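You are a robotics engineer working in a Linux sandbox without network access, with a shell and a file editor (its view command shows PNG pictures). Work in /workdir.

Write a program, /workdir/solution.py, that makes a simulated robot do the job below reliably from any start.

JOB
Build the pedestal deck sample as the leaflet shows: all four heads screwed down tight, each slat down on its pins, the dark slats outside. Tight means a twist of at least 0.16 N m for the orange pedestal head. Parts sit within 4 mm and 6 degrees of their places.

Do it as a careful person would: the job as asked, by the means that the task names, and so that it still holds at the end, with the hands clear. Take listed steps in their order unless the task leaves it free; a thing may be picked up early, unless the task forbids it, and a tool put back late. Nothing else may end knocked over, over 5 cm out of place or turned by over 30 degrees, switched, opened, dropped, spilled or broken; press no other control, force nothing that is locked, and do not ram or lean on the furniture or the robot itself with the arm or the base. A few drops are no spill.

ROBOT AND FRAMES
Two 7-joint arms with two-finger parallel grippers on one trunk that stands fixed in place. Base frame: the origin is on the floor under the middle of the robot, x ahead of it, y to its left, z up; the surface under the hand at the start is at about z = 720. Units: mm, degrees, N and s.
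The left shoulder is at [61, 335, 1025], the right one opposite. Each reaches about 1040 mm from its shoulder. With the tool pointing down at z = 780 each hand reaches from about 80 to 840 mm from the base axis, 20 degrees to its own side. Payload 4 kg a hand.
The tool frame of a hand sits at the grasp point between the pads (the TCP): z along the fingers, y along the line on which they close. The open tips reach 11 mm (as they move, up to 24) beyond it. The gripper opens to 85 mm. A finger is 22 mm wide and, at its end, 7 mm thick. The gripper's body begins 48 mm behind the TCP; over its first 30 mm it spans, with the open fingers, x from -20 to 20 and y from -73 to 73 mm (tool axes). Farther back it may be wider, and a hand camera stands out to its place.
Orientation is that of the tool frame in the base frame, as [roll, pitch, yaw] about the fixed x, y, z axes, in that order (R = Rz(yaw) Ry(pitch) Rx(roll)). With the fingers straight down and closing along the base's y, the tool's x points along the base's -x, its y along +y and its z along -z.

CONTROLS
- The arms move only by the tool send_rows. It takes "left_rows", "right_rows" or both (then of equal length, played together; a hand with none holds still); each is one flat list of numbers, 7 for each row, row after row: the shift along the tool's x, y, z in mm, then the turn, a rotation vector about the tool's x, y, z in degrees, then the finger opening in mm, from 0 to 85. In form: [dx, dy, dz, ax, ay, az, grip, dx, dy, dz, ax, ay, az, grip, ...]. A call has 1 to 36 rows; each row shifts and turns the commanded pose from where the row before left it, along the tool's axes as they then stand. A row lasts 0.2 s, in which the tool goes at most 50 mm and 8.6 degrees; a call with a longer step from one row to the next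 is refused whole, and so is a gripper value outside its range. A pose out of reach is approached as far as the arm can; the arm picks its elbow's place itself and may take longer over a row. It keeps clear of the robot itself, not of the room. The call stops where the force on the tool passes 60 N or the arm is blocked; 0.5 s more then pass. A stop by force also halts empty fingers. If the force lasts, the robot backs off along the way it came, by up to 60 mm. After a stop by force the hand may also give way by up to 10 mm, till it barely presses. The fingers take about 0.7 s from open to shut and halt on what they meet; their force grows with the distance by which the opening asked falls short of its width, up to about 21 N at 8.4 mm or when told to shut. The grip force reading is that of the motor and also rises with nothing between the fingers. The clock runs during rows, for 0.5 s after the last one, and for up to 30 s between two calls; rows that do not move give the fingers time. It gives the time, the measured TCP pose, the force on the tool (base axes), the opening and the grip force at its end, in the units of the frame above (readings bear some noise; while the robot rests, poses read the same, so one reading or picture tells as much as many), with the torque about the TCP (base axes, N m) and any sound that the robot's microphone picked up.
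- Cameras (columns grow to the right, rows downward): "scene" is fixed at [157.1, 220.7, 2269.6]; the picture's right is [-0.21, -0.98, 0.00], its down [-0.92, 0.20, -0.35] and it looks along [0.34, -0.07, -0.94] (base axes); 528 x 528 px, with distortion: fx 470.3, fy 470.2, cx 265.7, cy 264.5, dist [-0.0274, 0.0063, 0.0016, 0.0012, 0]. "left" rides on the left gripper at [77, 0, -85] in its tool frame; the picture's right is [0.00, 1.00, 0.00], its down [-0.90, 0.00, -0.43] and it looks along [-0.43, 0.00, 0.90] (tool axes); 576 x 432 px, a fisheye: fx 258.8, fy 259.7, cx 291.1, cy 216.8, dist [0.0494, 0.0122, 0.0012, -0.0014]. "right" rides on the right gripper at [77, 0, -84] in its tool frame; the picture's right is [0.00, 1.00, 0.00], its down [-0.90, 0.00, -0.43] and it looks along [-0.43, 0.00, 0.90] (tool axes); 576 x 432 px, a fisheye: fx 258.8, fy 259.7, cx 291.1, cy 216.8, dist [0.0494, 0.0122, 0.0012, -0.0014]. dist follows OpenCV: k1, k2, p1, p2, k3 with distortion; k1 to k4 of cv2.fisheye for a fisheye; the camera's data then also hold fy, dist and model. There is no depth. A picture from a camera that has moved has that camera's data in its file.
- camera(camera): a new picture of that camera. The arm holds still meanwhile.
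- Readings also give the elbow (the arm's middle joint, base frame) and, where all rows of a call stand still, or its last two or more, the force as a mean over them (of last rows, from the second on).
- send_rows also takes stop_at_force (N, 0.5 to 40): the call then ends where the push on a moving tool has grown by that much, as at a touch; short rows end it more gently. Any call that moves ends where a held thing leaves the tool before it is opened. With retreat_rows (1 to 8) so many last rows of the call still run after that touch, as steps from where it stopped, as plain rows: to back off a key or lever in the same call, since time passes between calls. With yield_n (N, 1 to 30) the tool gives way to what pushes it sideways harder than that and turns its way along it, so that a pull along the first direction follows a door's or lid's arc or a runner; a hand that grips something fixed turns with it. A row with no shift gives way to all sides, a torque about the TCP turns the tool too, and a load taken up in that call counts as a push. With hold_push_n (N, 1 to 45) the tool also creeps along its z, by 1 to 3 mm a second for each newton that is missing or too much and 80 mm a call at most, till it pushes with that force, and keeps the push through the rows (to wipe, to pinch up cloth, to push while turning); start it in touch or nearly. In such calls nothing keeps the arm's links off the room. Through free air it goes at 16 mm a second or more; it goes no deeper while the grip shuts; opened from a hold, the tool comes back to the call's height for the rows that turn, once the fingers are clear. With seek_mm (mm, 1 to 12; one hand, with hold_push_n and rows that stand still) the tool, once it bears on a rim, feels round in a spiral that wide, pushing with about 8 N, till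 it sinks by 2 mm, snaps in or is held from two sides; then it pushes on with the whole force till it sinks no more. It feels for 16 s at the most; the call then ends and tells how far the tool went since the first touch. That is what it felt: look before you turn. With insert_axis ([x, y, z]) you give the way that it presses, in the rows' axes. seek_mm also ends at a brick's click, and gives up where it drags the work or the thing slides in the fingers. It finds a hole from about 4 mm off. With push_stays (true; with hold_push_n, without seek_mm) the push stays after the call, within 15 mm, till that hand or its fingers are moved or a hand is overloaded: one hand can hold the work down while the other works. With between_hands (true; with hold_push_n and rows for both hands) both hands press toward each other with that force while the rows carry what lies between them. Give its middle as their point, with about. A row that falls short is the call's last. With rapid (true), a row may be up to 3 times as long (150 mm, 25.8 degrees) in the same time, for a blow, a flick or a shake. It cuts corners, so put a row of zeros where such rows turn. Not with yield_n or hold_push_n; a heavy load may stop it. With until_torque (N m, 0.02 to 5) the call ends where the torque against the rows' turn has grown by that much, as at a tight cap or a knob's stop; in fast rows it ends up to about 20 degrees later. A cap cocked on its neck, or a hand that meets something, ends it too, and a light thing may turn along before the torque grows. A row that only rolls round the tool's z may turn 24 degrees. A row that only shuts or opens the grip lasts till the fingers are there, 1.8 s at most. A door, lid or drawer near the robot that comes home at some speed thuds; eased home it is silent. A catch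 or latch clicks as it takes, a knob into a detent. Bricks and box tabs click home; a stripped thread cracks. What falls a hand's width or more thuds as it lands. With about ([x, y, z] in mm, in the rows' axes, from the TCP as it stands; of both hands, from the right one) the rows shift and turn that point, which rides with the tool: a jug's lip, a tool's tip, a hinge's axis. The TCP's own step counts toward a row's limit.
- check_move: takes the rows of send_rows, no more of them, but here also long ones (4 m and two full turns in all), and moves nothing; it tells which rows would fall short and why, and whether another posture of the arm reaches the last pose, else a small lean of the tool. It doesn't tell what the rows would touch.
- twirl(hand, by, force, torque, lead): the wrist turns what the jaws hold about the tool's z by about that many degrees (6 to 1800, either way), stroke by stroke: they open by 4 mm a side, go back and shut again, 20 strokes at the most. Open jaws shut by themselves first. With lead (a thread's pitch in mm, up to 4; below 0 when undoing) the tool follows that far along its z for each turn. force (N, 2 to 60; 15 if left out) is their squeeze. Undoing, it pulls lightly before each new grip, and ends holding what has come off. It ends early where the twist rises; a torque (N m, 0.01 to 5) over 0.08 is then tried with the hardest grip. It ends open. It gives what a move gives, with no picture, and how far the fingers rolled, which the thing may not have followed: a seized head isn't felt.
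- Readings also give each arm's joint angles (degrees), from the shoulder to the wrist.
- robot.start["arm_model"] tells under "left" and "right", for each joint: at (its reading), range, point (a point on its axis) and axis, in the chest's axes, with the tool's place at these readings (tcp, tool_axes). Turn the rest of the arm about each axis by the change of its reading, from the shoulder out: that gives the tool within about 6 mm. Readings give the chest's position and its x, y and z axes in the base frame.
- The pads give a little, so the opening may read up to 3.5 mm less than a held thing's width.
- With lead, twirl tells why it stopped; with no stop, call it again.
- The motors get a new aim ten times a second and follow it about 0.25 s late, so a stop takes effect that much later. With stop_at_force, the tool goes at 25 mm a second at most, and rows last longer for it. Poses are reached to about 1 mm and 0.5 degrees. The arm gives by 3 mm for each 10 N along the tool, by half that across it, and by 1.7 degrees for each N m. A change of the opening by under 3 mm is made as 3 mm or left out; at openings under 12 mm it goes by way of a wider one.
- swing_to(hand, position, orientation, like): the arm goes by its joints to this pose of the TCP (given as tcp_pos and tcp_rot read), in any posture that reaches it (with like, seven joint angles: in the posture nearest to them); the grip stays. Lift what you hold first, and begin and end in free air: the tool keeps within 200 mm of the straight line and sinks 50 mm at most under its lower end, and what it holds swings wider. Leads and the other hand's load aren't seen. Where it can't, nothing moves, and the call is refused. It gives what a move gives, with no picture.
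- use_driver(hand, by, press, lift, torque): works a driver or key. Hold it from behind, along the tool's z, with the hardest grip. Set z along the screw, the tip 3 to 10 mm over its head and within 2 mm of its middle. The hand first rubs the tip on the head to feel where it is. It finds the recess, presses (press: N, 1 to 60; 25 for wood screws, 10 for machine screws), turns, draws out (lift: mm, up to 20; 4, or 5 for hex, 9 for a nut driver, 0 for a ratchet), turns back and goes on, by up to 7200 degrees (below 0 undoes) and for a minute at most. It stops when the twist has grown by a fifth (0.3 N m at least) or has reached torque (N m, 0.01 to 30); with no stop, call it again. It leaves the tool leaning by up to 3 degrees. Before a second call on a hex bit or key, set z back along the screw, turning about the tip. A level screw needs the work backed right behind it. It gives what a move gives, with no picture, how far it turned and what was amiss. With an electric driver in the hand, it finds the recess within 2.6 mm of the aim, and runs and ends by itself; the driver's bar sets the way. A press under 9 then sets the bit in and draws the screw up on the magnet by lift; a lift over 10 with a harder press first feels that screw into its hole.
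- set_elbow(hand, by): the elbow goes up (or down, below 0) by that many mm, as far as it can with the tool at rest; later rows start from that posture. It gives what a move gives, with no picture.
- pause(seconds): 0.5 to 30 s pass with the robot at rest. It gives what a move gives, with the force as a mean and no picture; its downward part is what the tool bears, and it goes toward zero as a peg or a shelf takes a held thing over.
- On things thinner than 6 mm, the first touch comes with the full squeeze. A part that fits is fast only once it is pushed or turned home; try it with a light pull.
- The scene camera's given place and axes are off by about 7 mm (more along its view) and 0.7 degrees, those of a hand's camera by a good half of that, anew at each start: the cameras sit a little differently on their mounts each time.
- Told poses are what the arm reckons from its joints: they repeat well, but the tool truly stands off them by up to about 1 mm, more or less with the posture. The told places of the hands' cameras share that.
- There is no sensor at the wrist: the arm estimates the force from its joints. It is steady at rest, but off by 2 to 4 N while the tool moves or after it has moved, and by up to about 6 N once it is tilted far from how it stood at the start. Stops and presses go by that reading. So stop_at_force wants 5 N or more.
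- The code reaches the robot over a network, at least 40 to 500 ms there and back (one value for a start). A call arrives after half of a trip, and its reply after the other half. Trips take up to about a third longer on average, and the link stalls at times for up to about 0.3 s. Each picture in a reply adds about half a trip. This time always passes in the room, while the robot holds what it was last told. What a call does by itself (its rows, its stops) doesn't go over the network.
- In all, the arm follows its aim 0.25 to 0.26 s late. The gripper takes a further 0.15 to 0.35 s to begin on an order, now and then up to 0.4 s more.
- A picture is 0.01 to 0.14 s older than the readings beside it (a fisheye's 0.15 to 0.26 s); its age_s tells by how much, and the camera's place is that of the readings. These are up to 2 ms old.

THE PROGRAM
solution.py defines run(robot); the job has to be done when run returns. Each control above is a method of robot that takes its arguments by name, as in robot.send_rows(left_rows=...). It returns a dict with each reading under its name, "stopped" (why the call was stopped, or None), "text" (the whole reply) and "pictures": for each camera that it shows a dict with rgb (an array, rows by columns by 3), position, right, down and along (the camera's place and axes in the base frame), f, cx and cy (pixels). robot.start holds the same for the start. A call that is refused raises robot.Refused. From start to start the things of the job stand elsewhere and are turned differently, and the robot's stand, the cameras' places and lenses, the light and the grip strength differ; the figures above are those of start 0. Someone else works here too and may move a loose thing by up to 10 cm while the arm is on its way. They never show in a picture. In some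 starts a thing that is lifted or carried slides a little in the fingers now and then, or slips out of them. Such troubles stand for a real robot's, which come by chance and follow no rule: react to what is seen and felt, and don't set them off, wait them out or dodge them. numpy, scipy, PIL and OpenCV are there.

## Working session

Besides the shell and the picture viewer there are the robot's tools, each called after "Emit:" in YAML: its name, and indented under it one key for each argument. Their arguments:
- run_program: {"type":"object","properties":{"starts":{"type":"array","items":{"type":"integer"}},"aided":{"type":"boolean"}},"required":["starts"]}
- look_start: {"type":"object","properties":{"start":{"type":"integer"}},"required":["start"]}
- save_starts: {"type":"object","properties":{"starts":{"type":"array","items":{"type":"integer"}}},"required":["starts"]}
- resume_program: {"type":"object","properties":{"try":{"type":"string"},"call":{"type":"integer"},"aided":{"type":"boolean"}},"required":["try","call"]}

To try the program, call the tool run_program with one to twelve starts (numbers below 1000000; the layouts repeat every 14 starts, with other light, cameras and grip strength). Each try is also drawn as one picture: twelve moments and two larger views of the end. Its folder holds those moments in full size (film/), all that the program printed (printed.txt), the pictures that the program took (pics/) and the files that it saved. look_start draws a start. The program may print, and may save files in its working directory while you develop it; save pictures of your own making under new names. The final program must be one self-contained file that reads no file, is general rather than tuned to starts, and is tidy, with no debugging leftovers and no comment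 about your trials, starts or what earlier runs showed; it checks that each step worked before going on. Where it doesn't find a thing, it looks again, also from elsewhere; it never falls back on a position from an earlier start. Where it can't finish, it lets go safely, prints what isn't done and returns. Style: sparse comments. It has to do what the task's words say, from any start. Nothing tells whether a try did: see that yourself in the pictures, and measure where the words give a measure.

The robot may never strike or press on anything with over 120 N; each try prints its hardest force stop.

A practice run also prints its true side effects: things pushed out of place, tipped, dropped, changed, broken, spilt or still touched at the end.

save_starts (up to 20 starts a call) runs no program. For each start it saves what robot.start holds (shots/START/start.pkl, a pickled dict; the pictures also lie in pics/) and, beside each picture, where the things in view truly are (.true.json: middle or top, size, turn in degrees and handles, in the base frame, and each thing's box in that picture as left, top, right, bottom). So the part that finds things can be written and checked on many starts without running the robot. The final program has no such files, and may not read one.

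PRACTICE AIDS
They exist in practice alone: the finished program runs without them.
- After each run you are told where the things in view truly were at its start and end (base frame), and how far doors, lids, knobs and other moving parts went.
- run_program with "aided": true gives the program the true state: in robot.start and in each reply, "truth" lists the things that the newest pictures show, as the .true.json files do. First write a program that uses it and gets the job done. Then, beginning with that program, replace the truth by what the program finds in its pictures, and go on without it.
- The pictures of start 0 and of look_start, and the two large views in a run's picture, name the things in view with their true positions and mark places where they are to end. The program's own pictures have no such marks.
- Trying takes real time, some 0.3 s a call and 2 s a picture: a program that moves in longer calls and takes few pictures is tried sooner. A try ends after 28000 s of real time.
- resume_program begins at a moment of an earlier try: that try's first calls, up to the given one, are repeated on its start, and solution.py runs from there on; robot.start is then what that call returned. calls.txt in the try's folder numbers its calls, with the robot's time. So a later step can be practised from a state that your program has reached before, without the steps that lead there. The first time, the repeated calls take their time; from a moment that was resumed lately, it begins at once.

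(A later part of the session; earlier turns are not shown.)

```bash
cd /workdir; cat src/g_plan.py
```

```text
# ---------------------------------------------------------------- choosing grips

# A grip: the tool's pose in the part's frame, the part's width there, the opening, and how far it may sit higher.
Grip = collections.namedtuple('Grip', 'pose width opening spare cost')
# One way to have a grip: how the part is turned for it, and how far the hand is raised to be clear.
Choice = collections.namedtuple('Choice', 'cost grip twist rise', defaults=(np.inf, None, None, 0.))
Relay = collections.namedtuple('Relay', 'cost arm part way spot', defaults=(np.inf, None, None, None, None))
# From how far over its seat a part may be let go, and from how far over it the seat guides it.
DROP = dict(head=3., pad=6., joist=6., rim=4., sand=14., walnut=14.)
ENTRY = dict(head=9., pad=21., joist=13., rim=15., sand=10., walnut=10.)
TILTS = np.arange(-30, 53, 7.5)
AS_IT_IS = np.eye(4)[None], 0.


def jaws(width, place, tilts, depth, spare, cost=0., aside=0.):
    """Grips with the finger tips so deep beyond a place on the part, opened wide or narrowly."""
    return [Grip(place @ DOWN @ turn(y=tilt) @ shift(aside, 0, depth - tip(width)), width, width + play, spare, cost + extra)
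            for tilt in tilts for play, extra in ((16, 0), (7, .8))]


@functools.lru_cache(None)
def grips(kind):
    """Grips from above. Rims and slats are held off their middle, so that the camera sees one end."""
    if kind == 'head':
        return jaws(53, shift(z=16), TILTS, 10, 8)
    if kind == 'pad':
        return [grip for x in (-5, 0, 5) for grip in jaws(48, shift(z=4), TILTS, 4.5, 5, abs(x) / 25, x)]
    if kind == 'joist':
        return [grip for x in (-14, 0, 14) for grip in jaws(30, shift(x, 0, 16), TILTS[1:-1], 10, 12, abs(x) / 8)]
    if kind == 'rim':
        return [grip for x in (30, 0) for grip in jaws(12, shift(x, 0, 36), TILTS[1:-2], 11, 10, (30 - x) / 20)]
    deep = [grip for x in (30, 0, -30) for grip in jaws(48, shift(x, 0, 12), TILTS[1:-1], 9, 9, (30 - x) / 20)]
    return deep + jaws(48, shift(28, 0, 16), [0], 3.5, 1, .5)


@functools.lru_cache(None)
def odd_grips(kind):
    """Grips that only serve to get a fallen part up again."""
    width, height = SECTIONS[kind]
    if kind in DISCS:
        return jaws(width, shift(z=height / 2), range(60, 330, 10), 10, 8)
    found = []
    for roll, x in grid((0, 90, 180, 270), (-52, 0, 52) if kind == 'joist' else (-55, -30, 0, 30, 55)):
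        across, along = (height, width) if roll % 180 else (width, height)
        depth = min(along - 2, 22) / 2
        place = shift(x, 0, height / 2) @ turn(x=roll) @ shift(z=along / 2 - depth)
        if roll or abs(x) > 30:
            found += jaws(across, place, (-20, 0, 20, 40), depth, depth + 1, abs(x) / 50 + .3 * (x < 0))
    return found


def grips_as_it_lies(part):
    """Grips from straight above on a part that offers no pair of faces."""
    skin, found = apply(part.pose, part.solid.skin(3.)), []
    places = grid(range(0, 360, 15), [0]) if part.kind in DISCS else grid((0, 180), (-50, 0, 50))
    for yaw, x in places:
        frame = shift(*part.middle) @ turn(z=heading(part.pose) + yaw) @ shift(x)
        points = apply(inv(frame), skin)
        points = points[np.abs(points[:, 0]) < 8]
        if len(points):
            a, b = (points[side * points[:, 1] > (side * points[:, 1]).max() - 1.5].mean(0) for side in (-1, 1))
            width, skew = round(np.ptp(points[:, 1])), np.linalg.norm((b - a)[::2])
            if skew < .5 * width < 35:
                found += jaws(width, inv(part.pose) @ frame @ shift(*(a + b) / 2), (-20, 0, 20, 40), 8, 7, skew / 5)
    return found


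def quarter(grip):
    """From which side a bar is held: 0 from above, 2 from below."""
    return round(np.arctan2(grip.pose[1, 2], -grip.pose[2, 2]) * 2 / np.pi) % 4


@functools.lru_cache(None)
def hand_points(width, opening):
    """Points on the fingers and on the rest of the hand, over their way from one gap to another."""
    shapes = [hand_shape(gap) for gap in sorted({width, (width + opening) // 2, opening})]
    fingers = np.vstack([shape[0].skin(4.) for shape in shapes])
    mounts = Solid().box((55, 100), (-20, 20), (-125, -75)).box((-65, -40), (-25, 25), (-160, -95))
    mounts.box((0, 95), (-48, 48), (-175, -145)).piece(np.vstack([ring(42, -100, 8), ring(60, -330, 8)]))
    return fingers[fingers[:, 2] > -8], np.vstack([shapes[-1][1].skin(12.), mounts.skin(18.)])


def cheapest(options):
    return min(options, key=lambda option: option.cost, default=Choice())


@functools.lru_cache(None)
def twists(kind, purpose='pick'):
    """The turns of a part that do as well as none, with their costs.

    Rims and slats may lean as they enter their seats, which brings the far ones into reach.
    A disc may be set down on its edge and tips flat; a bar may be set down on any side.
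    """
    (width, height), leans = SECTIONS[kind], [(np.eye(4), 0)]
    if purpose == 'seat' and kind in ('rim', *SLATS):
        leans = [(about((0, 0, 14 * (kind == 'rim')), turn(x=a)), abs(a) / 2) for a in range(-19, 20)]
    elif purpose == 'rest' and kind in DISCS:
        leans = [(about((np.sign(a) * width / 2, 0, 0), turn(y=a)), bool(a) + abs(a) / 10) for a in range(-40, 41, 10)]
        leans += [(shift(z=width / 2) @ turn(y=a) @ shift(z=-height / 2), 12) for a in (-88, 88)]
    elif purpose == 'rest':
        leans = [(shift(z=(width if a % 180 else height) / 2) @ turn(x=a) @ shift(z=-height / 2), 0)
                 for a in range(0, 360, 90)]
    yaws = range(0, 360, 15 if kind in DISCS else 180)
    return tuple(map(np.array, zip(*((turn(z=yaw) @ pose, cost) for yaw in yaws for pose, cost in leans))))


def twists_as_held(kind, grip):
    """Ways to set a part down however it is held."""
    turns = []
    for yaw, tilt in grid(range(0, 360, 30 if kind in DISCS else 180), (0, 15, 30)):
        pose = turn(z=yaw) @ DOWN @ turn(y=tilt) @ inv(grip.pose)
        corners = apply(pose, SHAPES[kind].corners)
        turns.append(shift(*-(corners.min(0) + corners.max(0))[:2] / 2, -corners[:, 2].min()) @ pose)
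    return np.array(turns), 15.


def choose(arm, pose, ways, grip, terrain, spare, slack=0.):
    """The best of these twists for an arm to have this grip on a part at this pose."""
    turns, costs = ways
    tools = pose @ turns @ grip.pose

    def unlike(other):
        return (3 - np.einsum('ij,nij->n', other[:3, :3], tools[:, :3, :3])).clip(0)

    costs = costs + grip.cost + arm.strain(tools, slack) + unlike(arm.pose) ** .25 * (.8 if arm.load else .1)
    for failed in arm.failed_picks:
        costs += 4 * np.exp(-5 * unlike(failed) - ((tools[:, :3, 3] - failed[:3, 3]) ** 2).sum(1) / 600)
    able = np.isfinite(costs)
    if not able.any():
        return Choice()
    tools, (fingers, body) = tools[able], hand_points(grip.width, grip.opening)
    rise = np.maximum(terrain.rise(tools, fingers, 1) + .7, terrain.rise(tools, body, 9) + 5).clip(min=0)
    tight = terrain.rise(tools, fingers, 5) > rise + 2
    costs = np.where(rise <= spare, costs[able] + 2 * (rise / spare) ** 2 + tight, np.inf)
    best = costs.argmin()
    return Choice(costs[best], grip, turns[able][best], rise[best])


def choose_pick(arm, kind, pose, terrain, onward):
    """The best pick, where onward lists the grips that will do, each with the cost of what follows."""
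    best = Choice()
    for extra, grip in sorted(onward, key=lambda item: item[0]):
        if extra + grip.cost < best.cost:
            choice = choose(arm, pose, twists(kind), grip, terrain, grip.spare)
            best = cheapest([best, choice._replace(cost=choice.cost + extra)])
    return best


def landing(kind, spot, twist):
    """Where a part comes to rest that is let go in this way."""
    return spot if kind in DISCS and lean(twist) < 60 else spot @ twist


def free_spots(kind, board, terrain, arms, start):
    """Clear places on the board for a part, with their costs, the handiest for these arms first."""
    cells = grid(*(spread(35 - size / 2, size / 2 - 35, 18) for size in BOARD[:2]), [BOARD[2]])
    yaws = (0,) if kind in DISCS else (0, 60, 90, 120)
    spots = np.array([board.pose @ shift(*cell) @ turn(z=yaw) for cell in cells for yaw in yaws])
    skin = SHAPES['head' if kind in DISCS else 'walnut'].skin(8.)
    room = [terrain.rise(spots, skin[skin[:, 2] < 1], margin) < .5 for margin in (9, 25)]
    edge = (BOARD[:2] / 2 - np.abs((inv(board.pose) @ spots)[:, :2, 3])).min(1)
    costs = np.linalg.norm(spots[:, :3, 3] - start, axis=1) / 300 + 1.5 * ~room[1] + np.maximum(0, 80 - edge) / 50
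    for arm in arms:
        costs += np.maximum(0, np.linalg.norm((spots[:, :3, 3] - arm.shoulder)[:, :2], axis=1) - 700) / 70
    costs[~room[0]] = np.inf
    for _ in range(12):
        best = costs.argmin()
        if costs[best] < np.inf:
            yield costs[best], spots[best]
        alike = (np.abs(spots - spots[best]) * [100, 100, 100, 1]).max((1, 2)) < 40
        costs[alike] = np.inf
```

```bash
cd /workdir; head -c 29000 src/h_job.py
```

```text
# ---------------------------------------------------------------- the job

TABLE = 720.
LEAD = 4.
STALL_TORQUE = .34
# Heights of the parts' undersides over that of the paver.
HEAD_LOOSE, HEAD_TIGHT, PAD_SEAT, JOIST_SEAT = 37., 25., 55., 63.
STUDS = [(x, y) for x in (STUD_X, -STUD_X) for y in (STUD_Y, -STUD_Y)]
STEPS = ([('head', x, y) for x, y in STUDS] + [('pad', x, y) for x, y in STUDS]
         + [('joist', 0, y) for y in (STUD_Y, -STUD_Y)] + [('rim', x, 0) for x in (SLOT, -SLOT)]
         + [('sand', x, 0) for x in (PINS[2], PINS[1])] + [('walnut', x, 0) for x in (PINS[3], PINS[0])])
# Where each arm looks from: the point in the paver's frame, the wrist's roll, the height and the tilt.
STATIONS = dict(left=[(0, 0, -135, 170, 0), (0, 0, -55, 150, -15), (0, 0, 35, 150, 10), (0, 0, 125, 150, -20),
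                      (-15, 330, 80, 210, 0), (-15, 490, 0, 190, 0)],
                right=[(-20, -430, 150, 210, 0), (0, -450, 70, 200, 0), (40, -430, -10, 200, 0),
                       (-40, -460, -90, 200, 0), (-20, -210, -100, 180, 0), (-40, -120, -25, 170, 0)])


def raised(pose, by):
    return shift(z=by) @ pose


def backed_off(tool, by):
    """Up by so much, in the plane between the pads."""
    way = UP - tool[2, 1] * tool[:3, 1]
    return shift(*way * by / way[2]) @ tool


class Job:
    def __init__(self, robot):
        self.robot = robot
        self.arms = self.left, self.right = Arm(robot, 'left'), Arm(robot, 'right')
        self.board = self.paver = self.room = None
        self.loose, self.placed, self.lost, self.racks, self.strays = [], {}, [], [], []

    # ------------------------------------------------------------ what is where

    def things(self, but=None):
        return [thing for thing in [self.board, self.paver, *self.placed.values(), *self.loose] if thing is not but]

    def terrain(self, but=None):
        return Terrain(self.things(but) + self.racks + [self.room])

    def seat(self, step):
        kind, x, y = step
        if kind in ('head', 'pad', 'joist'):
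            return self.paver.pose @ shift(x, y, dict(head=HEAD_LOOSE, pad=PAD_SEAT, joist=JOIST_SEAT)[kind])
        a, b = (apply(self.placed['joist', 0, side].pose, (x, 0, 0)) for side in (-STUD_Y, STUD_Y))
        z = self.paver.pose[2, 3] + JOIST_SEAT + (.5 if kind == 'rim' else 28)
        return shift(*(a + b)[:2] / 2, z) @ turn(z=np.degrees(np.arctan2(*(b - a)[1::-1])))

    def survey(self):
        views = [View(self.robot.start['pictures'][arm.name], arm.camera, arm.pose, arm.gap) for arm in self.arms]
        for y in (200, 450, -50, None):
            self.paver = find_paver(views, TABLE + BOARD[2])
            if self.paver:
                break
            if y is None:
                raise Trouble('the paver was not found')
            self.left.move(self.left.vantage((680, y, TABLE), -90, 260))
            views = [self.left.look()]
        views = {arm: [] for arm in self.arms}
        for arm in self.arms:
            for pose in self.stations(arm):
                arm.move(pose)
                views[arm].append(arm.look())
            arm.move(arm.rest)
            arm.posture = arm.joints
        left, right = views.values()
        calibrate(left[:4], [self.paver], [(9, 9, 9, .01, .01, 2)])
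        calibrate(right, [copy.copy(self.paver)], [(.1, .1, .1, .01, .01, .02)])
        learn_plywood(self.paver, left)
        learn_plywood(self.paver, right)
        self.board = find_board(left + right, self.paver)
        self.room = Thing('room', self.board.pose)
        calibrate(right, [copy.copy(self.paver), copy.copy(self.board)],
                  [(1, 1, .7, .01, .01, .2), (1.5, 3, .7, .01, .01, .2)])
        for kind in COUNTS:
            self.take_stock(left + right, kind)
        self.racks = [Thing('rack', part.pose) for part in self.loose if part.kind == 'rim']

    def stations(self, arm):
        return [arm.vantage(apply(self.paver.pose, (x, y, 0)), *way) for x, y, *way in STATIONS[arm.name]]

    def missing(self, kind):
        return COUNTS[kind] - sum(thing.kind == kind for thing in self.things())

    def take_stock(self, views, kind, near=None, tumbled=False):
        corners = apply(self.board.pose, self.board.solid.corners)
        low, high = corners.min(0) - 120, corners.max(0) + (220, 80, 0)
        if near is not None:
            low, high = (near + side * (190 if kind in DISCS else 290) for side in (-1, 1))
        levels = self.paver.pose[2, 3] + np.array([-11, 0, 14, 30, 48, 66, 92, 112] if tumbled else [0])
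        if self.missing(kind):
            found = seek(kind, self.missing(kind), views, self.things(), low, high, levels, tumbled)
            self.loose += found
            self.strays += found * tumbled

    def look_from(self, arm, poses):
        views, arm.grip = [], OPEN
        for pose in poses:
            self.travel(arm, pose)
            views.append(arm.look())
        return views

    def search(self, kind, near=None):
        """Looks for a part round where it was last, and then all over the table."""
        views = []
        if near is not None:
            near = np.r_[near[:2], self.paver.pose[2, 3]]
            arm = min(self.arms, key=lambda a: np.linalg.norm(a.shoulder - near) + 150 * (apart(a.pose, a.rest) < 10))
            views = self.look_from(arm, [arm.vantage(near, roll, 190 if kind in DISCS else 230) for roll in (-85, 0, 85)])
            if np.linalg.norm(near - self.paver.pose[:3, 3]) < 260:
                self.find_deck(views)
            self.take_stock(views, kind, near, True)
        if self.missing(kind):
            for arm in self.arms:
                views += self.look_from(arm, [arm.drawn_in(raised(pose, 30)) for pose in self.stations(arm)[1:]])
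            self.take_stock(views, kind, None, True)

    def lose(self, part):
        self.loose = [other for other in self.loose if other is not part]
        self.lost.append(part)

    def find_deck(self, views):
        """The deck stands loose, so a falling part may have shoved it."""
        deck = [self.paver, *self.placed.values()]
        align(deck, views, (4, 4, .2, .01, .01, 1.5), self.things())
        if edge_support(self.paver, views, self.things()).max() < .3 and (paver := find_paver(views, self.paver.pose[2, 3])):
            change = paver.pose @ inv(self.paver.pose)
            change[2, 3] = 0
            for thing in deck:
                thing.pose = change @ thing.pose
            align(deck, views, (4, 4, .2, .01, .01, 1.5), self.things())

    def track_deck(self, view, others):
        """Takes up the small error that the arm's poses have in its present posture."""
        deck = [self.paver, *self.placed.values()]
        align(deck, [view], (1, 1, .3, .01, .01, .3), others, reaches=(7, 4, 2.5, 2))
        for joist in deck:
            if joist.kind == 'joist':
                align([joist], [view], (.4, .4, .01, .01, .01, .3), others, reaches=(3, 2))

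    # ------------------------------------------------------------ moving parts

    def travel(self, arm, goal):
        """Goes over everything to the goal, once the other arm is out of the way."""
        for other in self.arms:
            if other is not arm and goal is not arm.rest and apart(other.pose, other.rest) > 10:
                self.travel(other, other.rest)
        points = np.vstack(hand_points(round(arm.gap), max(round(arm.gap), round(arm.grip))))
        if arm.load:
            points = np.vstack([points, apply(arm.hold, arm.load.solid.skin(8.))])
        things, room, floor = Terrain(self.things(arm.load)), Terrain([self.board, self.room]), self.paver.pose[2, 3]
        open_air = apply(self.board.pose, (-110, 0, 200))
        open_air[1] = np.clip((arm.pose[1, 3] + goal[1, 3]) / 2, open_air[1] - 400, open_air[1] + 200)
        for stops in ([], [shift(*open_air - T[:3, 3]) @ T for T in (arm.pose, goal)]):
            way = np.array([arm.pose] + arm.route(stops + [goal], 20))
            lowest = (points @ way[:, 2, :3].T + way[:, 2, 3]).min(0)
            rise = np.maximum(things.rise(way, points, 22) + 18, floor + 60 - lowest)
            if not stops:
                rise = np.maximum(rise, room.rise(way, points, 9) + 5)
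            top = (way[:, 2, 3] + rise)[rise > 0].max(initial=0)
            if top < floor + 330:
                break
        ends = [[arm.drawn_in(raised(T, top - T[2, 3]))] * int(T[2, 3] < top) for T in (arm.pose, goal)]
        arm.move(*ends[0], *(arm.drawn_in(raised(T, max(top - T[2, 3], 0))) for T in stops), *ends[1], goal)

    def still_there(self, part, view, sigma):
        before, tilt = part.pose, 2 if lean(part.pose) > 2.5 else .3
        sigmas = sigma, sigma, .5, tilt, tilt, sigma / 2
        if best_fit(part, [view], self.things(part), [before], sigmas, shift(*part.middle)) < SEEN:
            part.pose = before
            return False
        return True

    def pick(self, arm, part, choice):
        grip, planned = choice.grip, part.pose @ choice.twist
        part.pose, arm.grip = planned, grip.opening
        arm.failed_picks.append(planned @ grip.pose)
        hover = arm.drawn_in(backed_off(raised(planned @ grip.pose, choice.rise), 65))
        self.travel(arm, hover)
        if not self.still_there(part, arm.look(), 3):
            self.lose(part)
            raise Trouble(f'a {part.kind} is not where it was')
        arm.failed_picks.pop()
        choice = choose(arm, part.pose, AS_IT_IS, grip, self.terrain(part), grip.spare + 1, slack=5)
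        if apart(planned, part.pose) > 6 or choice.cost == np.inf:
            raise Trouble(f'a {part.kind} lies otherwise than it seemed')
        tool = raised(part.pose @ grip.pose, choice.rise)
        arm.feel(arm.drawn_in(backed_off(tool, 30)), tool, step=5)
        if arm.pose[2, 3] < tool[2, 3] + 2.5:
            self.still_there(part, arm.look(), 1)
            if arm.grasp(part, grip):
                arm.feel(arm.drawn_in(raised(arm.pose, 16)), force=15, step=5)
                return grip
        arm.failed_picks.append(tool)
        self.lose(part)
        self.let_go(arm, grip.opening)
        raise Trouble(f'the fingers did not get round a {part.kind}')

    def measure_hold(self, arm, view):
        """The part may have slid or swung between the pads."""
        part, pads = arm.load, arm.pose @ shift(z=tip(arm.gap) - 6)
        slides = sorted(grid((0, -9, 9, -18, 18), (0, 8), (0, -9, 9, -20, 20)).tolist(), key=np.linalg.norm)
        starts = [pads @ shift(x, 0, z) @ turn(y=pitch) @ inv(pads) @ part.pose for x, z, pitch in slides]
        if best_fit(part, [view], [], starts, (4, .6, 2, .7, 4, .5), pads) < SEEN:
            part.pose = arm.pose @ arm.hold
            raise Trouble(f'a {part.kind} does not sit in the fingers as it did')
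        arm.hold = inv(arm.pose) @ part.pose

    def let_go(self, arm, opening, aside=(0, 0, 0)):
        arm.load = None
        arm.set_grip(opening)
        clear = shift(*aside) @ arm.pose
        if np.linalg.norm(aside) > 1:
            clear = arm.leaned(clear, clear[:3, 3])
            arm.feel(clear, step=2)
        arm.move(*(arm.drawn_in(backed_off(clear, by)) for by in (12, 28, 55)))

    def set_down(self, arm, grip, spot):
        part, terrain = arm.load, self.terrain(arm.load)

        def aim():
            choice = choose(arm, spot, twists(part.kind, 'rest'), grip._replace(pose=inv(arm.hold)), terrain, 8, 3)
            if choice.cost == np.inf:
                raise Trouble(f'a {part.kind} cannot be set down')
            return spot @ choice.twist @ inv(arm.hold), choice

        self.travel(arm, arm.drawn_in(raised(aim()[0], 30)))
        self.measure_hold(arm, arm.look())
        tool, choice = aim()
        if not arm.feel(arm.drawn_in(raised(tool, 22)), raised(tool, choice.rise + 3), step=5):
            arm.feel(raised(tool, choice.rise - 1), force=6, step=1.5)
        self.let_go(arm, grip.opening)
        part.pose = landing(part.kind, spot, choice.twist)

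    def spots(self, part, arms):
        """Free spots clear of the finished deck, and the terrain as it will be then."""
        later = Terrain(self.things(part) + self.racks + [self.room, Thing('deck', self.paver.pose)])
        return free_spots(part.kind, self.board, later, arms, part.middle), later

    @staticmethod
    def place(arm, part, grip, spots, terrain):
        """The best of the spots to set down a part that is held by this grip."""
        return cheapest(Relay(extra + way.cost, arm, part, way, spot) for extra, spot in spots
                        for ways in (twists(part.kind, 'rest'), twists_as_held(part.kind, grip))
                        for way in [choose(arm, spot, ways, grip, terrain, 8)])

    def plan_relay(self, part, taker, onward, limit=np.inf):
        """The best way for either arm to move the part to where the taker gets one of the onward grips on it."""
        kind, terrain, best = part.kind, self.terrain(part), Relay(limit)
        least = min(cost for cost, _ in onward)
        for arm in self.arms:
            picks = [choose(arm, part.pose, twists(kind), grip, terrain, grip.spare)
                     for grip in grips(kind) + odd_grips(kind) * (part in self.strays)]
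            picks = sorted((pick for pick in picks if pick.cost < np.inf), key=lambda pick: pick.cost)
            spots, later = self.spots(part, {arm, taker})
            for (extra, spot), pick in itertools.product(spots, picks[:30 if part in self.strays else 8]):
                cost = 1 + extra / 2 + pick.cost
                if cost + least < best.cost:
                    place = choose(arm, spot, twists(kind, 'rest'), pick.grip, terrain, 6)
                    cost += place.cost
                    if cost + least < best.cost:
                        then = choose_pick(taker, kind, landing(kind, spot, place.twist), later, onward)
                        best = cheapest([best, Relay(cost + min(then.cost, least + 15), arm, part, pick, spot)])
        return best

    def relay(self, plan):
        self.set_down(plan.arm, self.pick(plan.arm, plan.part, plan.way), plan.spot)

    def obtain(self, arm, parts, onward):
        """Gets one of the parts into this hand, by way of free spots if it cannot be taken straight."""
        good = min(cost for cost, _ in onward) + 3
        for _ in range(4):
            picks = {part: choose_pick(arm, part.kind, part.pose, self.terrain(part), onward) for part in parts}
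            part = min(parts, key=lambda p: picks[p].cost)
            plans = [self.plan_relay(p, arm, onward, picks[part].cost) for p in parts if picks[part].cost > good]
            plan = cheapest(plans)
            if plan.cost < picks[part].cost:
                self.relay(plan)
                parts, good = [plan.part], good + 20
            elif picks[part].cost < np.inf:
                return self.pick(arm, part, picks[part])
            else:
                break
        terrain = self.terrain(part)
        plan = cheapest(Relay(way.cost, hand, part, way) for grip in grips_as_it_lies(part) for hand in self.arms
                        for way in [choose(hand, part.pose, AS_IT_IS, grip, terrain, grip.spare)])
        if plan.cost < np.inf:
            self.pick(plan.arm, part, plan.way)
        else:
            self.lose(part)
        raise Trouble(f'a {part.kind} lies awkwardly')

    def hand_over(self, given, onward):
        """Passes a bar from the right hand to the left, which takes it a quarter turn nearer to its top."""
        giver, taker, part = self.right, self.left, self.right.load
        place = shift(*apply(self.board.pose, (-40, -270, 120))) @ turn(x=45 - 90 * quarter(given))
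        self.travel(giver, place @ shift(z=-SECTIONS[part.kind][1] / 2) @ inv(giver.hold))
        self.measure_hold(giver, giver.look())
        hand = cKDTree(apply(giver.pose, np.vstack(hand_points(given.width, given.opening))))
        choice = cheapest(Choice(cost + grip.cost + taker.strain(tool[None])[0], grip) for cost, grip in onward
                          for tool in [part.pose @ grip.pose] if quarter(grip) == quarter(given) - 1
                          and hand.query(apply(tool, np.vstack(hand_points(grip.width, grip.opening))))[0].min() > 15)
        if choice.cost == np.inf:
            raise Trouble(f'a {part.kind} cannot be handed over')
        grip = choice.grip
        tool, taker.grip = part.pose @ grip.pose, grip.opening
        taker.move(taker.drawn_in(tool @ shift(z=-100)), tool @ shift(z=-45))
        if taker.feel(tool, step=5) or not taker.grasp(part, grip):
            giver, given = taker, grip
        giver.load = None
        giver.set_grip(given.opening)
        giver.move(*(giver.drawn_in(giver.pose @ shift(z=-by)) for by in (15, 35, 100)), giver.rest)
        if not taker.load:
            raise Trouble(f'a {part.kind} was not handed over')
        return grip

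    def fetch(self, step):
        """Gets a part for this step into the left hand, the right way up."""
        kind, seat = step[0], self.seat(step)
        parts = [part for part in self.loose if part.kind == kind]
        parts = [part for part in parts if part in self.strays] or parts
        part, terrain = parts[0], self.terrain(parts[0])
        onward = [(choose(self.left, seat, twists(kind, 'seat'), grip, terrain, DROP[kind]).cost, grip)
                  for grip in grips(kind)]
        if min(cost for cost, _ in onward) == np.inf:
            raise Trouble(f'the seat of a {kind} is out of reach')
        if kind in DISCS or part.pose[2, 2] > abs(part.pose[2, 1]):
            return self.obtain(self.left, parts, onward)
        sides = [(3 * quarter(grip), grip) for grip in odd_grips(kind)
                 if quarter(grip) in (1, 2) and grip.pose[0, 3] < -25 and -.1 < grip.pose[0, 2] < .5]
        while quarter(given := self.obtain(self.right, [part], sides)) == 2:
            spots = list(self.spots(part, self.arms)[0])
            grip = self.hand_over(given, [(self.place(self.left, part, grip, spots, terrain).cost, grip)
                                          for grip in odd_grips(kind) if quarter(grip) == 1])
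            self.set_down(self.left, grip, self.place(self.left, part, grip, spots, terrain).spot)
        return self.hand_over(given, onward)

    def make_room(self, step):
        """Moves aside the parts that the hand could hardly get at once this step is done."""
        kind = step[0]
        deck, coming = Thing('deck', self.paver.pose), Thing(kind, self.seat(step))
        for part in list(self.loose):
            alone = part.kind == kind and sum(other.kind == kind for other in self.loose) == 1
            if not alone and part not in self.strays and deck.solid.distance(apply(inv(deck.pose), [part.middle])) < 110:
                others, any_grip = self.things(part) + [self.room], [(0, grip) for grip in grips(part.kind)]
                now, then = (choose_pick(self.left, part.kind, part.pose, Terrain(others + more), any_grip).cost
                             for more in ([], [coming]))
                if then > now + 1.6 and (plan := self.plan_relay(part, self.left, any_grip)).arm:
                    self.relay(plan)

    # ------------------------------------------------------------ fitting parts

    def insert(self, step, grip):
        arm, part, kind = self.left, self.left.load, step[0]
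        terrain = self.terrain(part)

        def aim():
            seat = self.seat(step)
            choice = choose(arm, seat, twists(kind, 'seat'), grip._replace(pose=inv(arm.hold)), terrain, DROP[kind] + 1, 3)
            if choice.cost == np.inf:
                raise Trouble(f'a {kind} cannot be seated as it is held')
            return seat, seat @ choice.twist @ inv(arm.hold), choice.rise

        seat, tool, rise = aim()
        self.travel(arm, arm.drawn_in(raised(tool, ENTRY[kind] + 22)))
        for dx, dy in ((0, 0), (0, 0), (0, 1.2), (0, -1.2), (1.2, 0), (-1.2, 0), (0, 2.2), (0, -2.2)):
            for _ in range(3):
                view = arm.look()
                self.measure_hold(arm, view)
                self.track_deck(view, self.things())
                before, (seat, tool, rise) = tool, aim()
                arm.feel(arm.drawn_in(raised(tool, ENTRY[kind] + 8)), step=5)
                if apart(before, tool) < 2.5 and np.linalg.norm(rotvec(inv(before) @ tool)) < 3:
                    break
            tool = raised(shift(*seat[:3, :3] @ (dx, dy, 0)) @ tool, rise + .5)
            arm.feel(arm.drawn_in(raised(tool, max(ENTRY[kind] + 3 - rise, 0))), tool, force=6, step=2)
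            if part.pose[2, 3] - seat[2, 3] < max(ENTRY[kind] - 3.5, rise + 2):
                pads = apply(arm.pose, (0, 0, tip(arm.gap) - 8))
                upright = about(apply(part.pose, (0, 0, 14)), turn(*-swing(part.pose[:3, 2])))
                return self.let_go(arm, grip.opening, (apply(upright, pads) - pads) * [1, 1, 0] * (kind == 'rim'))
            arm.move(arm.drawn_in(raised(arm.pose, 10)))
        raise Trouble(f'a {kind} did not go into its seat')

    def inspect(self, part, seat, heights=(0, 5, 11)):
        """Gives how far the part is seen to stand over its seat and beside it."""
        arm = self.left
        if part.kind in ('joist', 'rim'):
            side = arm.pose[:3, 1] * [1, 1, 0]
            side *= -np.sign(side @ arm.stretch(arm.pose))
            arm.move(arm.drawn_in(shift(*side * (70 + side @ (seat[:3, 3] - arm.pose[:3, 3]))) @ arm.pose))
        view, others, before = arm.look(), self.things(part), self.paver.pose
        part.pose = seat
        self.track_deck(view, others + [part])
        seat = self.paver.pose @ inv(before) @ seat
        sigma = (1.5, 1, 3, 3, 2, 1) if len(heights) > 1 else (2, 1, .3, .2, .2, 1)
        if best_fit(part, [view], others, [seat @ shift(z=z) for z in heights], sigma) < SEEN:
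            return np.inf, np.inf
        spots = np.zeros((1, 3)) if part.kind in DISCS else grid((-STUD_Y, STUD_Y), [0], [0])
        moves = apply(inv(seat) @ part.pose, spots) - spots
        return moves[:, 2].max() + 9 * (lean(part.pose) > 5), np.abs(moves[:, :2]).max()

    def press(self, part, seat):
        """Pushes on the part's middle with the finger tips. Gives how far it is felt to stand over its seat."""
        arm, top = self.left, apply(seat, (0, 0, SECTIONS[part.kind][1]))
        arm.grip = 28 if part.kind in DISCS else 0 if part.kind == 'rim' else 14
        twist = arm.bearing(top) + wrap(heading(seat) - arm.bearing(top), 180) * (part.kind not in DISCS)
        tool = arm.leaned(shift(*top) @ turn(z=twist) @ DOWN @ shift(z=-tip(arm.grip)), top)
        self.travel(arm, arm.drawn_in(raised(tool, 35)))
        arm.move(raised(tool, 20))
        touched = arm.feel(raised(tool, -10), force=9, step=2)
        high = apply(arm.pose, hand_shape(arm.grip)[0].corners)[:, 2].min() - top[2]
        arm.grip = 70
        arm.move(arm.drawn_in(raised(tool, 50)))
        return high if touched else np.inf

    def seated(self, part, step):
        """Checks by eye, and by a push where that leaves doubt; the gaps of the deck hide a slat's height."""
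        high, beside = (np.inf, 0) if part.kind in SLATS else self.inspect(part, self.seat(step))
        if high > 2.2 and beside < 5:
            high = self.press(part, self.seat(step))
            if high < 2.2:
                _, beside = self.inspect(part, self.seat(step), heights=[0])
        return high < 2.2 and beside < 3.5

    def fit_part(self, step):
        for part in self.loose:
            if part.kind == step[0] and apart(part.pose, self.seat(step)) < 7 and lean(part.pose) < 12:
                break
        else:
            grip = self.fetch(step)
            part = self.left.load
            self.insert(step, grip)
        if not self.seated(part, step):
            self.lose(part)
            raise Trouble(f'a {part.kind} does not sit right')
        self.loose.remove(part)
        self.placed[step] = part

    def screw(self, step):
        """Turns a head down stroke by stroke, slowly at the end, until it stalls the wrist twice over."""
        arm, head, stud = self.left, self.placed[step], self.paver.pose @ shift(*step[1:])
        facing = shift(*stud[:3, 3]) @ turn(z=arm.bearing(stud[:3, 3]))

        def tool(roll, height):
            return facing @ turn(z=roll) @ shift(z=max(height, HEAD_TIGHT) + 17) @ DOWN @ turn(y=tilt) @ shift(z=-10)

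        def rolled():
            side = (inv(facing) @ arm.aim)[:3, 1]
            return np.degrees(np.arctan2(side[0], -side[1]))

        for tilt in range(0, 32, 2):
            rolls = [roll for roll in range(0, 101, 20) if np.isfinite(arm.strain(tool(roll, HEAD_TIGHT)[None])[0])]
            if len(rolls) > 3:
                break
        else:
            raise Trouble('a head is out of reach')
        height, sweep, stalls = min(HEAD_LOOSE, (inv(stud) @ head.pose)[2, 3] + .5), rolls[-1], 0
        arm.grip = 68
        self.travel(arm, arm.drawn_in(raised(tool(sweep, height), 65)))
        blocked = arm.feel(arm.drawn_in(raised(tool(sweep, height), 30)), tool(sweep, height), step=5)
        while not blocked and stalls < 2 and height > HEAD_TIGHT - 1.2 * LEAD:
            if rolled() < 25 - sweep:
                arm.set_grip(68)
                arm.take_up_drift(.6)
                arm.send([tool(roll, height) for roll in np.r_[np.arange(rolled(), sweep, 8.), sweep, sweep]])
            arm.set_grip(0)
            if abs(arm.gap - 52) > 4:
                break
            roll, free = rolled(), (height - HEAD_TIGHT) / LEAD * 360 - 70
            angles = spread(0, min(free, roll + sweep), 7) if free > 25 else spread(0, roll + sweep, 3.5)
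            stroke = [tool(roll - angle, height - angle / 360 * LEAD) for angle in angles + angles[0]]
            stopped = arm.send(stroke, until_torque=STALL_TORQUE)
            turned = roll - rolled()
            height -= turned / 360 * LEAD
            stalls = stalls + 1 if stopped and turned < 6 else 0
            if stopped:
                arm.set_grip(68)
        self.let_go(arm, 68)
        high, beside = self.inspect(head, stud @ shift(z=HEAD_TIGHT))
        if beside > 3:
            del self.placed[step]
            self.lose(head)
        if stalls < 2 or high > 2.2 or beside > 3:
            raise Trouble('a head is not screwed down')
        head.pose = self.paver.pose @ shift(*step[1:], HEAD_TIGHT)

    # ------------------------------------------------------------ the whole

    def free_hands(self):
        """Puts down by feel whatever is still held."""
        for arm in self.arms:
            if arm.tangled:
                arm.untangle()
        for arm in self.arms:
            if part := arm.load:
                grip = Grip(inv(arm.hold), round(arm.gap), min(round(arm.gap) + 14, 85), 0, 0)
                place = self.place(arm, part, grip, self.spots(part, {arm, self.left})[0], self.terrain(part))
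                if place.cost == np.inf:
                    raise Trouble(f'there is no place to set a {part.kind} down')
                tool = place.spot @ place.way.twist @ grip.pose
                self.travel(arm, arm.drawn_in(raised(tool, 40)))
                arm.feel(raised(tool, place.way.rise - 2), force=6, step=2.5)
                self.lose(part)
                self.let_go(arm, grip.opening)

    def do(self, step):
        for _ in range(10):
            try:
                self.free_hands()
                while self.lost:
                    part = self.lost.pop()
                    self.search(part.kind, part.middle)
                if step not in self.placed:
                    if not any(part.kind == step[0] for part in self.loose):
                        self.search(step[0])
                    if not any(part.kind == step[0] for part in self.loose):
                        print(f'No {step[0]} was found.')
                        break
                    self.make_room(step)
                    self.fit_part(step)
                if step[0] == 'head':
                    self.screw(step)
                return True
            except (Trouble, self.robot.Refused) as trouble:
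                print(f'Trying again: {trouble}.')
                if isinstance(trouble, Slipped):
                    self.lose(trouble.part)
        return False


def run(robot):
    job, todo = Job(robot), list(STEPS)
    job.survey()
    while todo and job.do(todo[0]):
        todo.pop(0)
    job.free_hands()
    for arm in job.arms:
        job.travel(arm, arm.rest)
    print('Not done: ' + ', '.join(kind for kind, _, _ in todo) if todo else 'The deck sample is built.')
```

```bash
cd /workdir; cat src/z_debug.py; cat dev/h.py; cat dev/lg.sh; cat dev/rp.py; ls runs | tail -30
```

```text
# ---------------------------------------------------------------- development only
import pickle, time, traceback, base64
np.set_printoptions(precision=2, suppress=True, linewidth=200)
SNAP = None
HOOK = None
MODES = []
class Rec:
    def __init__(s, r):
        s.r = r; s.start = r.start; s.f = open('rec.pkl', 'wb'); s.put('start', {}, r.start); s.Refused = r.Refused; s.n = 0; s.clock = 0; s.last = r.start; s.truth = []
    def put(s, *a): pickle.dump(a, s.f); s.f.flush()
    def __getattr__(s, n):
        def f(**k):
            s.n += 1
            try: o = getattr(s.r, n)(**k)
            except s.Refused as e: s.put(n, k, {'refused': str(e)}); raise
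            s.put(n, k, o); s.clock = o.get('clock', s.clock); s.last = o
            if n == 'camera': s.truth = o.get('truth') or []
            return o
        return f
def snapshot(job):
    st = {k: v for k, v in ROB.start.items() if k not in ('pictures', 'text', 'truth')}
    st['pictures'] = {c: {k: v for k, v in p.items() if k != 'rgb'} for c, p in ROB.start['pictures'].items()}
    T = lambda t: (t.kind, t.pose.tolist())
    return dict(start=st, paver=T(job.paver), board=T(job.board), loose=[T(t) for t in job.loose], racks=[T(t) for t in job.racks], placed={k: T(t) for k, t in job.placed.items()}, lost=[T(t) for t in job.lost],
                arms=[(a.aim.tolist(), a.grip, a.camera.mount.tolist(), a.camera.plywood.tolist()) for a in job.arms])
def restore(job, S):
    T = lambda t: Thing(t[0], np.array(t[1]))
    job.paver, job.board = T(S['paver']), T(S['board']); job.room = Thing('room', job.board.pose)
    job.loose, job.racks, job.lost = ([T(t) for t in S[k]] for k in ('loose', 'racks', 'lost')); job.placed = {k: T(t) for k, t in S['placed'].items()}
    for a, (f, g, m, p) in zip(job.arms, S['arms']): a.aim, a.grip, a.camera.mount, a.camera.plywood = np.array(f), g, np.array(m), np.array(p)
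_run = run
def run(robot):
    global ROB, RNG
    ROB = robot if hasattr(type(robot), 'replay') else Rec(robot)
    RNG = np.random.default_rng(int(abs(robot.start['pictures']['left']['cx'] * 1000 + robot.start['left_tcp_pos'][0] * 10)) if not SNAP else 1)
    if MODES: INJECT.update(MODES[RNG.integers(len(MODES))]); print('practice drops', INJECT)
    if SNAP:
        S = pickle.loads(base64.b64decode(SNAP)); ROB.start = S['start']; del STEPS[:STEPS.index(S['step'])]
        if S.get('count'): del STEPS[S['count']:]
        def survey(job):
            restore(job, S); r = ROB.pause(seconds=.5)
            for a in job.arms: a.read(r)
            if HOOK: HOOK(job)
        Job.survey = survey
    try: _run(ROB)
    except Exception: print(traceback.format_exc())
    print('END clock', ROB.clock, 'cpu', round(time.process_time()))
DBG = open('dbg.txt', 'w')
def log(*a): print('#%d t%.0f' % (ROB.n, ROB.clock), *a, flush=True, file=DBG)
NAMES = {'black': 'pad', 'orang': 'head', 'alumi': 'joist', 'ivory': 'rim', 'sand ': 'sand', 'walnu': 'walnut', 'pedes': 'paver'}
def err(t):
    c = apply(t.pose, (t.solid.low + t.solid.high) / 2); s = '%s at %s yaw %.1f lean %.1f' % (t.kind, c.round(1), heading(t.pose), lean(t.pose))
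    tr = ROB.truth['things'] if isinstance(ROB.truth, dict) else ROB.truth
    same = [x for x in tr if NAMES.get(x['name'][:5]) == t.kind]
    if not same: return s
    x = min(same, key=lambda x: np.linalg.norm(x['centre'] - c))
    return s + ' | err %s yaw %.1f tilt %s' % ((c - x['centre']).round(1), 0 if t.kind in DISCS else wrap(heading(t.pose) - x['yaw'] - 90 * (t.kind == 'joist'), 180), x['tilt'])
_send = Arm.send
INJECT = {}; LEFT = 0; COUNT = None; LIMIT = 2300
def send(self, poses, **o):
    global COUNT, LEFT
    if ROB.clock > LIMIT: raise RuntimeError('time')
    if self.load and COUNT is not None:
        if COUNT < len(poses):
            way = [self.aim, *poses[:COUNT + 3]][:37]; part = self.load; k = COUNT; COUNT = None; LEFT -= 1
            rows = [round(float(v), 5) for i, (a, b) in enumerate(zip(way, way[1:])) for T in [inv(a) @ b] for v in (*T[:3, 3], *rotvec(T), 0 if i < k else self.width + 6)]
            self.read(ROB.send_rows(**{self.name + '_rows': rows}, **o)); self.aim = self.pose; self.load = None; self.grip = round(self.width + 6)
            log('INJECTED', part.kind, part.middle.round()); raise Slipped(part)
        COUNT -= len(poses)
    r = _send(self, poses, **o); L = ROB.last
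    sound = [l for l in L.get('text', '').split('\n') if 'sound' in l.lower() or 'heard' in l.lower()]
    log('   ', self.name[0], len(poses), 'to', poses[-1][:3, 3].round(1), 'err', (self.pose[:3, 3] - poses[-1][:3, 3]).round(1), np.linalg.norm(rotvec(inv(self.pose) @ poses[-1])).round(1),
        'gap', self.gap, 'F', L[self.name + '_wrist_force'], 'j', np.round(L[self.name + '_joint angles']).astype(int)[[2, 3, 5, 6]], 'T' if 'until_torque' in o else 't', self.twist, *(['STOP', r[11:70]] if r else []), *sound)
    return r
Arm.send = send
def wrapm(cls, name, after):
    old = getattr(cls, name)
    def f(self, *a, **k):
        try: r = old(self, *a, **k)
        except Trouble as e:
            if not hasattr(e, 'logged'): log('!!', name, e); e.logged = 1
            raise
        if after: log(' ', name, after(self, r, *a))
        return r
    setattr(cls, name, f)
_bf = best_fit
def best_fit(part, *a, **k):
    global MERIT, BEFORE
    BEFORE = part.pose; MERIT = _bf(part, *a, **k); return MERIT
def change(p): return 'merit %.2f moved %s %s; %s' % (MERIT, (p.pose[:3, 3] - BEFORE[:3, 3]).round(1), rotvec(inv(BEFORE) @ p.pose).round(1), err(p))
wrapm(Job, 'still_there', lambda j, r, p, *a: change(p))
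wrapm(Job, 'measure_hold', lambda j, r, arm, *a: change(arm.load))
wrapm(Job, 'inspect', lambda j, r, p, *a: '%s %s' % (np.round(r, 1), change(p)))
wrapm(Job, 'track_deck', lambda j, r, *a: '%s %.2f' % (j.paver.pose[:3, 3].round(1), heading(j.paver.pose)))
wrapm(Job, 'take_stock', lambda j, r, *a: '\n' + '\n'.join('      ' + err(t) for t in j.loose if t.kind == a[1]))
wrapm(Job, 'press', lambda j, r, *a: '%.1f' % r); wrapm(Job, 'find_deck', lambda j, r, *a: '%s %.2f' % (j.paver.pose[:3, 3].round(1), heading(j.paver.pose))); wrapm(Arm, 'untangle', lambda a, r: a.joints)
for n in ('pick', 'insert', 'screw', 'fit_part', 'set_down', 'search', 'travel', 'hand_over'): wrapm(Job, n, None if n == 'travel' else lambda *a: 'done')
_grasp = Arm.grasp
def grasp(self, part, grip):
    global COUNT
    two = self.name == 'left' and self.pose[2, 3] > 830 and abs(self.pose[2, 1]) > .6
    r = _grasp(self, part, grip); log('  grasp', self.name, r, 'gap', self.gap, 'of', grip.width, 'tilt %.0f' % (180 - lean(self.pose)))
    COUNT = int(RNG.integers(6, 24 if part.kind in DISCS else 36)) if LEFT > 0 and not two else None
    return r
Arm.grasp = grasp
_do = Job.do
def do(self, step):
    global LEFT, COUNT
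    LEFT = INJECT.get(step[0], 0); COUNT = None
    log('STEP', step); pickle.dump(dict(snapshot(self), step=step, call=ROB.n), open('snap%02d.pkl' % ALLSTEPS.index(step), 'wb')); return _do(self, step)
Job.do = do; ALLSTEPS = list(STEPS)
import sys,pickle,json,glob,time
sys.path.insert(0,'dev')
for f in sorted(glob.glob('src/[a-y]_*.py')): exec(compile(open(f).read(),f,'exec'))
from mont import mont
np.set_printoptions(precision=2,suppress=True,linewidth=200)
NAMES={'black':'pad','orang':'head','alumi':'joist','ivory':'rim','sand ':'sand','walnu':'walnut','pedes':'paver'}
def truth(s):
    seen={}
    for c in ('scene','left','right'):
        for t in json.load(open(f'shots/{s%14}/pics/000_{c}.true.json'))['things']: seen[tuple(t['centre'])]=t
    out=[]
    for t in seen.values():
        k=NAMES[t['name'][:5]]
        if k=='paver': continue
        th=Thing(k,shift(*t['centre'])@turn(z=t['yaw']+90*(k=='joist'))@shift(z=-t['size'][2]/2)); th.tilt=t['tilt']; out.append(th)
    return out
def old(n,run):
    c=pickle.load(open(f'runs/{run}/{n}.pkl','rb')); c['tool']=np.eye(4); c['tool'][:3,:3]=c['R']; c['tool'][:3,3]=c['p']; return c
def draw(view,things,sc=2,others=(),mask=False):
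    im=np.clip((view.image+1.5*view.image.mean(2,keepdims=True))/2.5,0,255).astype(np.uint8)
    if mask: im[view.free==0,2]=120
    im=cv2.resize(im,None,fx=sc,fy=sc,interpolation=cv2.INTER_CUBIC)
    for t in things:
        o=Outline(t,view,others,2.5)
        for p,m,s in zip(o.pixels(o.points),o.misses(),o.strength): cv2.circle(im,tuple(np.round((p+.5)*sc-.5).astype(int).tolist()),1 if sc>1.5 else 0,(0,255,0) if abs(m)<1.3 and s>6 else (0,120,255),-1)
    return im
def records(run):
    f=open(glob.glob(f'runs/{run}/rec.pkl')[-1],'rb'); out=[]
    while True:
        try: out.append(pickle.load(f))
        except Exception: return out
def P(o,a):
    T=shift(*o[a+'_tcp_pos']); T[:3,:3]=Rotation.from_euler('xyz',o[a+'_tcp_rot'],degrees=True).as_matrix(); return T
def all_views(run):
    rec=records(run); last=rec[0][2]; cams={a:Camera(last['pictures'][a],P(last,a)) for a in ('left','right')}; V={'left':[],'right':[]}
    for i,(n,k,o) in enumerate(rec):
        if 'left_tcp_pos' in o: last=o
        if n=='camera' and k['camera'] in cams:
            a=k['camera']; v=View(o['pictures'][a],cams[a],P(last,a),last[a+'_finger_gap']); v.n=i; v.truth=o.get('truth'); v.gap=last[a+'_finger_gap']; V[a].append(v)
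    return V['left'],V['right']
def survey_views(s,run=None):
    if s<14 and not run:
        Q=[[old(side+str(i),'006_start%d'%s) for i in range(6)] for side in 'LR']; cams=[Camera(p[0],p[0]['tool']) for p in Q]
        L,Rv=[[View(p,c,p['tool'],85) for p in ps] for ps,c in zip(Q,cams)]
    else: L,Rv=all_views(run or '009_start%d'%s)
    paver=Thing('paver',shift(688+50*(s%14==1),183,731))
    calibrate(L[:4],[paver],[(9,9,9,.01,.01,2)]); calibrate(Rv[:6],[paver],[(.1,.1,.1,.01,.01,.02)]); learn_plywood(paver,L[:6]); learn_plywood(paver,Rv[:6])
    return paver,L,Rv
ALL=(0,1,4,12,13,15,17,19,20,23,24,25,26)

class Case: pass
@functools.lru_cache(None)
def _cases(run): return pickle.load(open(glob.glob(f'runs/{run}/cases.pkl')[-1],'rb'))
def case(run,n):
    d=_cases(run)[n]; c=Case(); c.__dict__.update(d); cam=Camera.__new__(Camera); cam.__dict__.update(d['cam']); c.run=run; c.n=n
    c.view=View(d['pic'],cam,d['pose'],d['gap']); c.part=d['part'] and Thing(*d['part']); c.others=[Thing(*o) for o in d['others']]; return c
def cases(runs,who=None,kind=None):
    for p in sorted(glob.glob(f'runs/{runs}/cases.pkl')):
        run=p.split('/')[1]
        for n,d in _cases(run).items():
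            if (not who or d['who'] in who) and (not kind or d['part'] and d['part'][0] in kind): yield case(run,n)
def terr(c,t=None):
    t=t or c.part; m=apply(t.pose,(t.solid.low+t.solid.high)/2); same=[x for x in c.truth if NAMES.get(x['name'][:5])==t.kind]
    if not same: return None
    x=min(same,key=lambda x:np.linalg.norm(x['centre']-m)); return np.r_[m-x['centre'],0 if t.kind in DISCS else wrap(heading(t.pose)-x['yaw']-90*(t.kind=='joist'),180),lean(t.pose),x['tilt']].round(1)
# lg RUN FROM TO [short]
awk -v a=$2 -v b=$3 -v s=$4 '/^#/{n=substr($1,2)+0; if(n>=a&&n<=b&&(!s||($3!="l"&&$3!="r"&&$3!="track_deck"&&$4!="done")||/STOP|heard/))print}' /workdir/runs/$1/dbg.txt | sed -E 's/ +/ /g; s/\[ /[/g; s/ \]/]/g; s/, /,/g; s/: the force on the tool.*/ force/; s/ \((left|right) hand\)//' | cut -c1-190
# python3 dev/rp.py RUN... : replays a run with its own solution.py and saves the state at each picture in cases.pkl
import sys,os,pickle,glob,tempfile,inspect
import numpy as np
NEW=os.environ.get('NEW')
def replay(run):
    d=os.path.abspath(glob.glob(f'/workdir/runs/{run}')[-1]); f=open(d+'/rec.pkl','rb'); rec=[]
    while True:
        try: rec.append(pickle.load(f))
        except Exception: break
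    class End(BaseException): pass
    class R:
        replay=1
        class Refused(Exception): pass
        def __init__(s): s.start=s.last=rec[0][2]; s.n=0; s.clock=0; s.truth=[]
        def __getattr__(s,n):
            def f(**k):
                s.n+=1
                if s.n>=len(rec) or rec[s.n][0]!=n: print('diverged at',s.n); raise End
                o=rec[s.n][2]
                if 'refused' in o: raise s.Refused(o['refused'])
                s.clock=o.get('clock',s.clock); s.last=o
                if n=='camera': s.truth=o.get('truth') or []
                return o
            return f
    os.chdir(tempfile.mkdtemp()); G={'__name__':'sol'}; exec(compile(open('/workdir/solution.py' if NEW else d+'/solution.py').read(),'sol','exec'),G)
    cases={}; J=[]; init=G['Job'].__init__; look=G['Arm'].look
    def i2(s,r): init(s,r); J.append(s)
    def l2(s,*a,**k):
        v=look(s,*a,**k); j=J[0]; fr=sys._getframe(1)
        if j.board:
            part=fr.f_locals.get('part') or s.load
            cases[G['ROB'].n]=dict(who=fr.f_code.co_name,arm=s.name,pic=G['ROB'].last['pictures'][s.name],gap=s.gap,cam=dict(vars(s.camera)),pose=s.pose,truth=G['ROB'].truth,
              part=part and (part.kind,part.pose),held=bool(s.load),others=[(t.kind,t.pose) for t in j.things(part)],seat=fr.f_locals.get('seat'))
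        return v
    G['Job'].__init__=i2; G['Arm'].look=l2
    if not NEW: G['print']=lambda *a,**k:None
    else: G['DBG']=sys.stdout
    try: G['run'](R())
    except End: pass
    if not NEW: pickle.dump(cases,open(d+'/cases.pkl','wb')); print(run,len(cases))
for r in sys.argv[1:]: replay(r)
008_start2
009_start15
009_start17
009_start19
009_start20
009_start23
009_start24
009_start25
009_start26
010_start0
010_start1
010_start12
010_start13
012_start0
012_start1
012_start12
012_start13
013_start0
014_start28
014_start29
014_start30
014_start31
014_start32
014_start33
014_start34
014_start35
014_start36
014_start37
014_start38
014_start39
```

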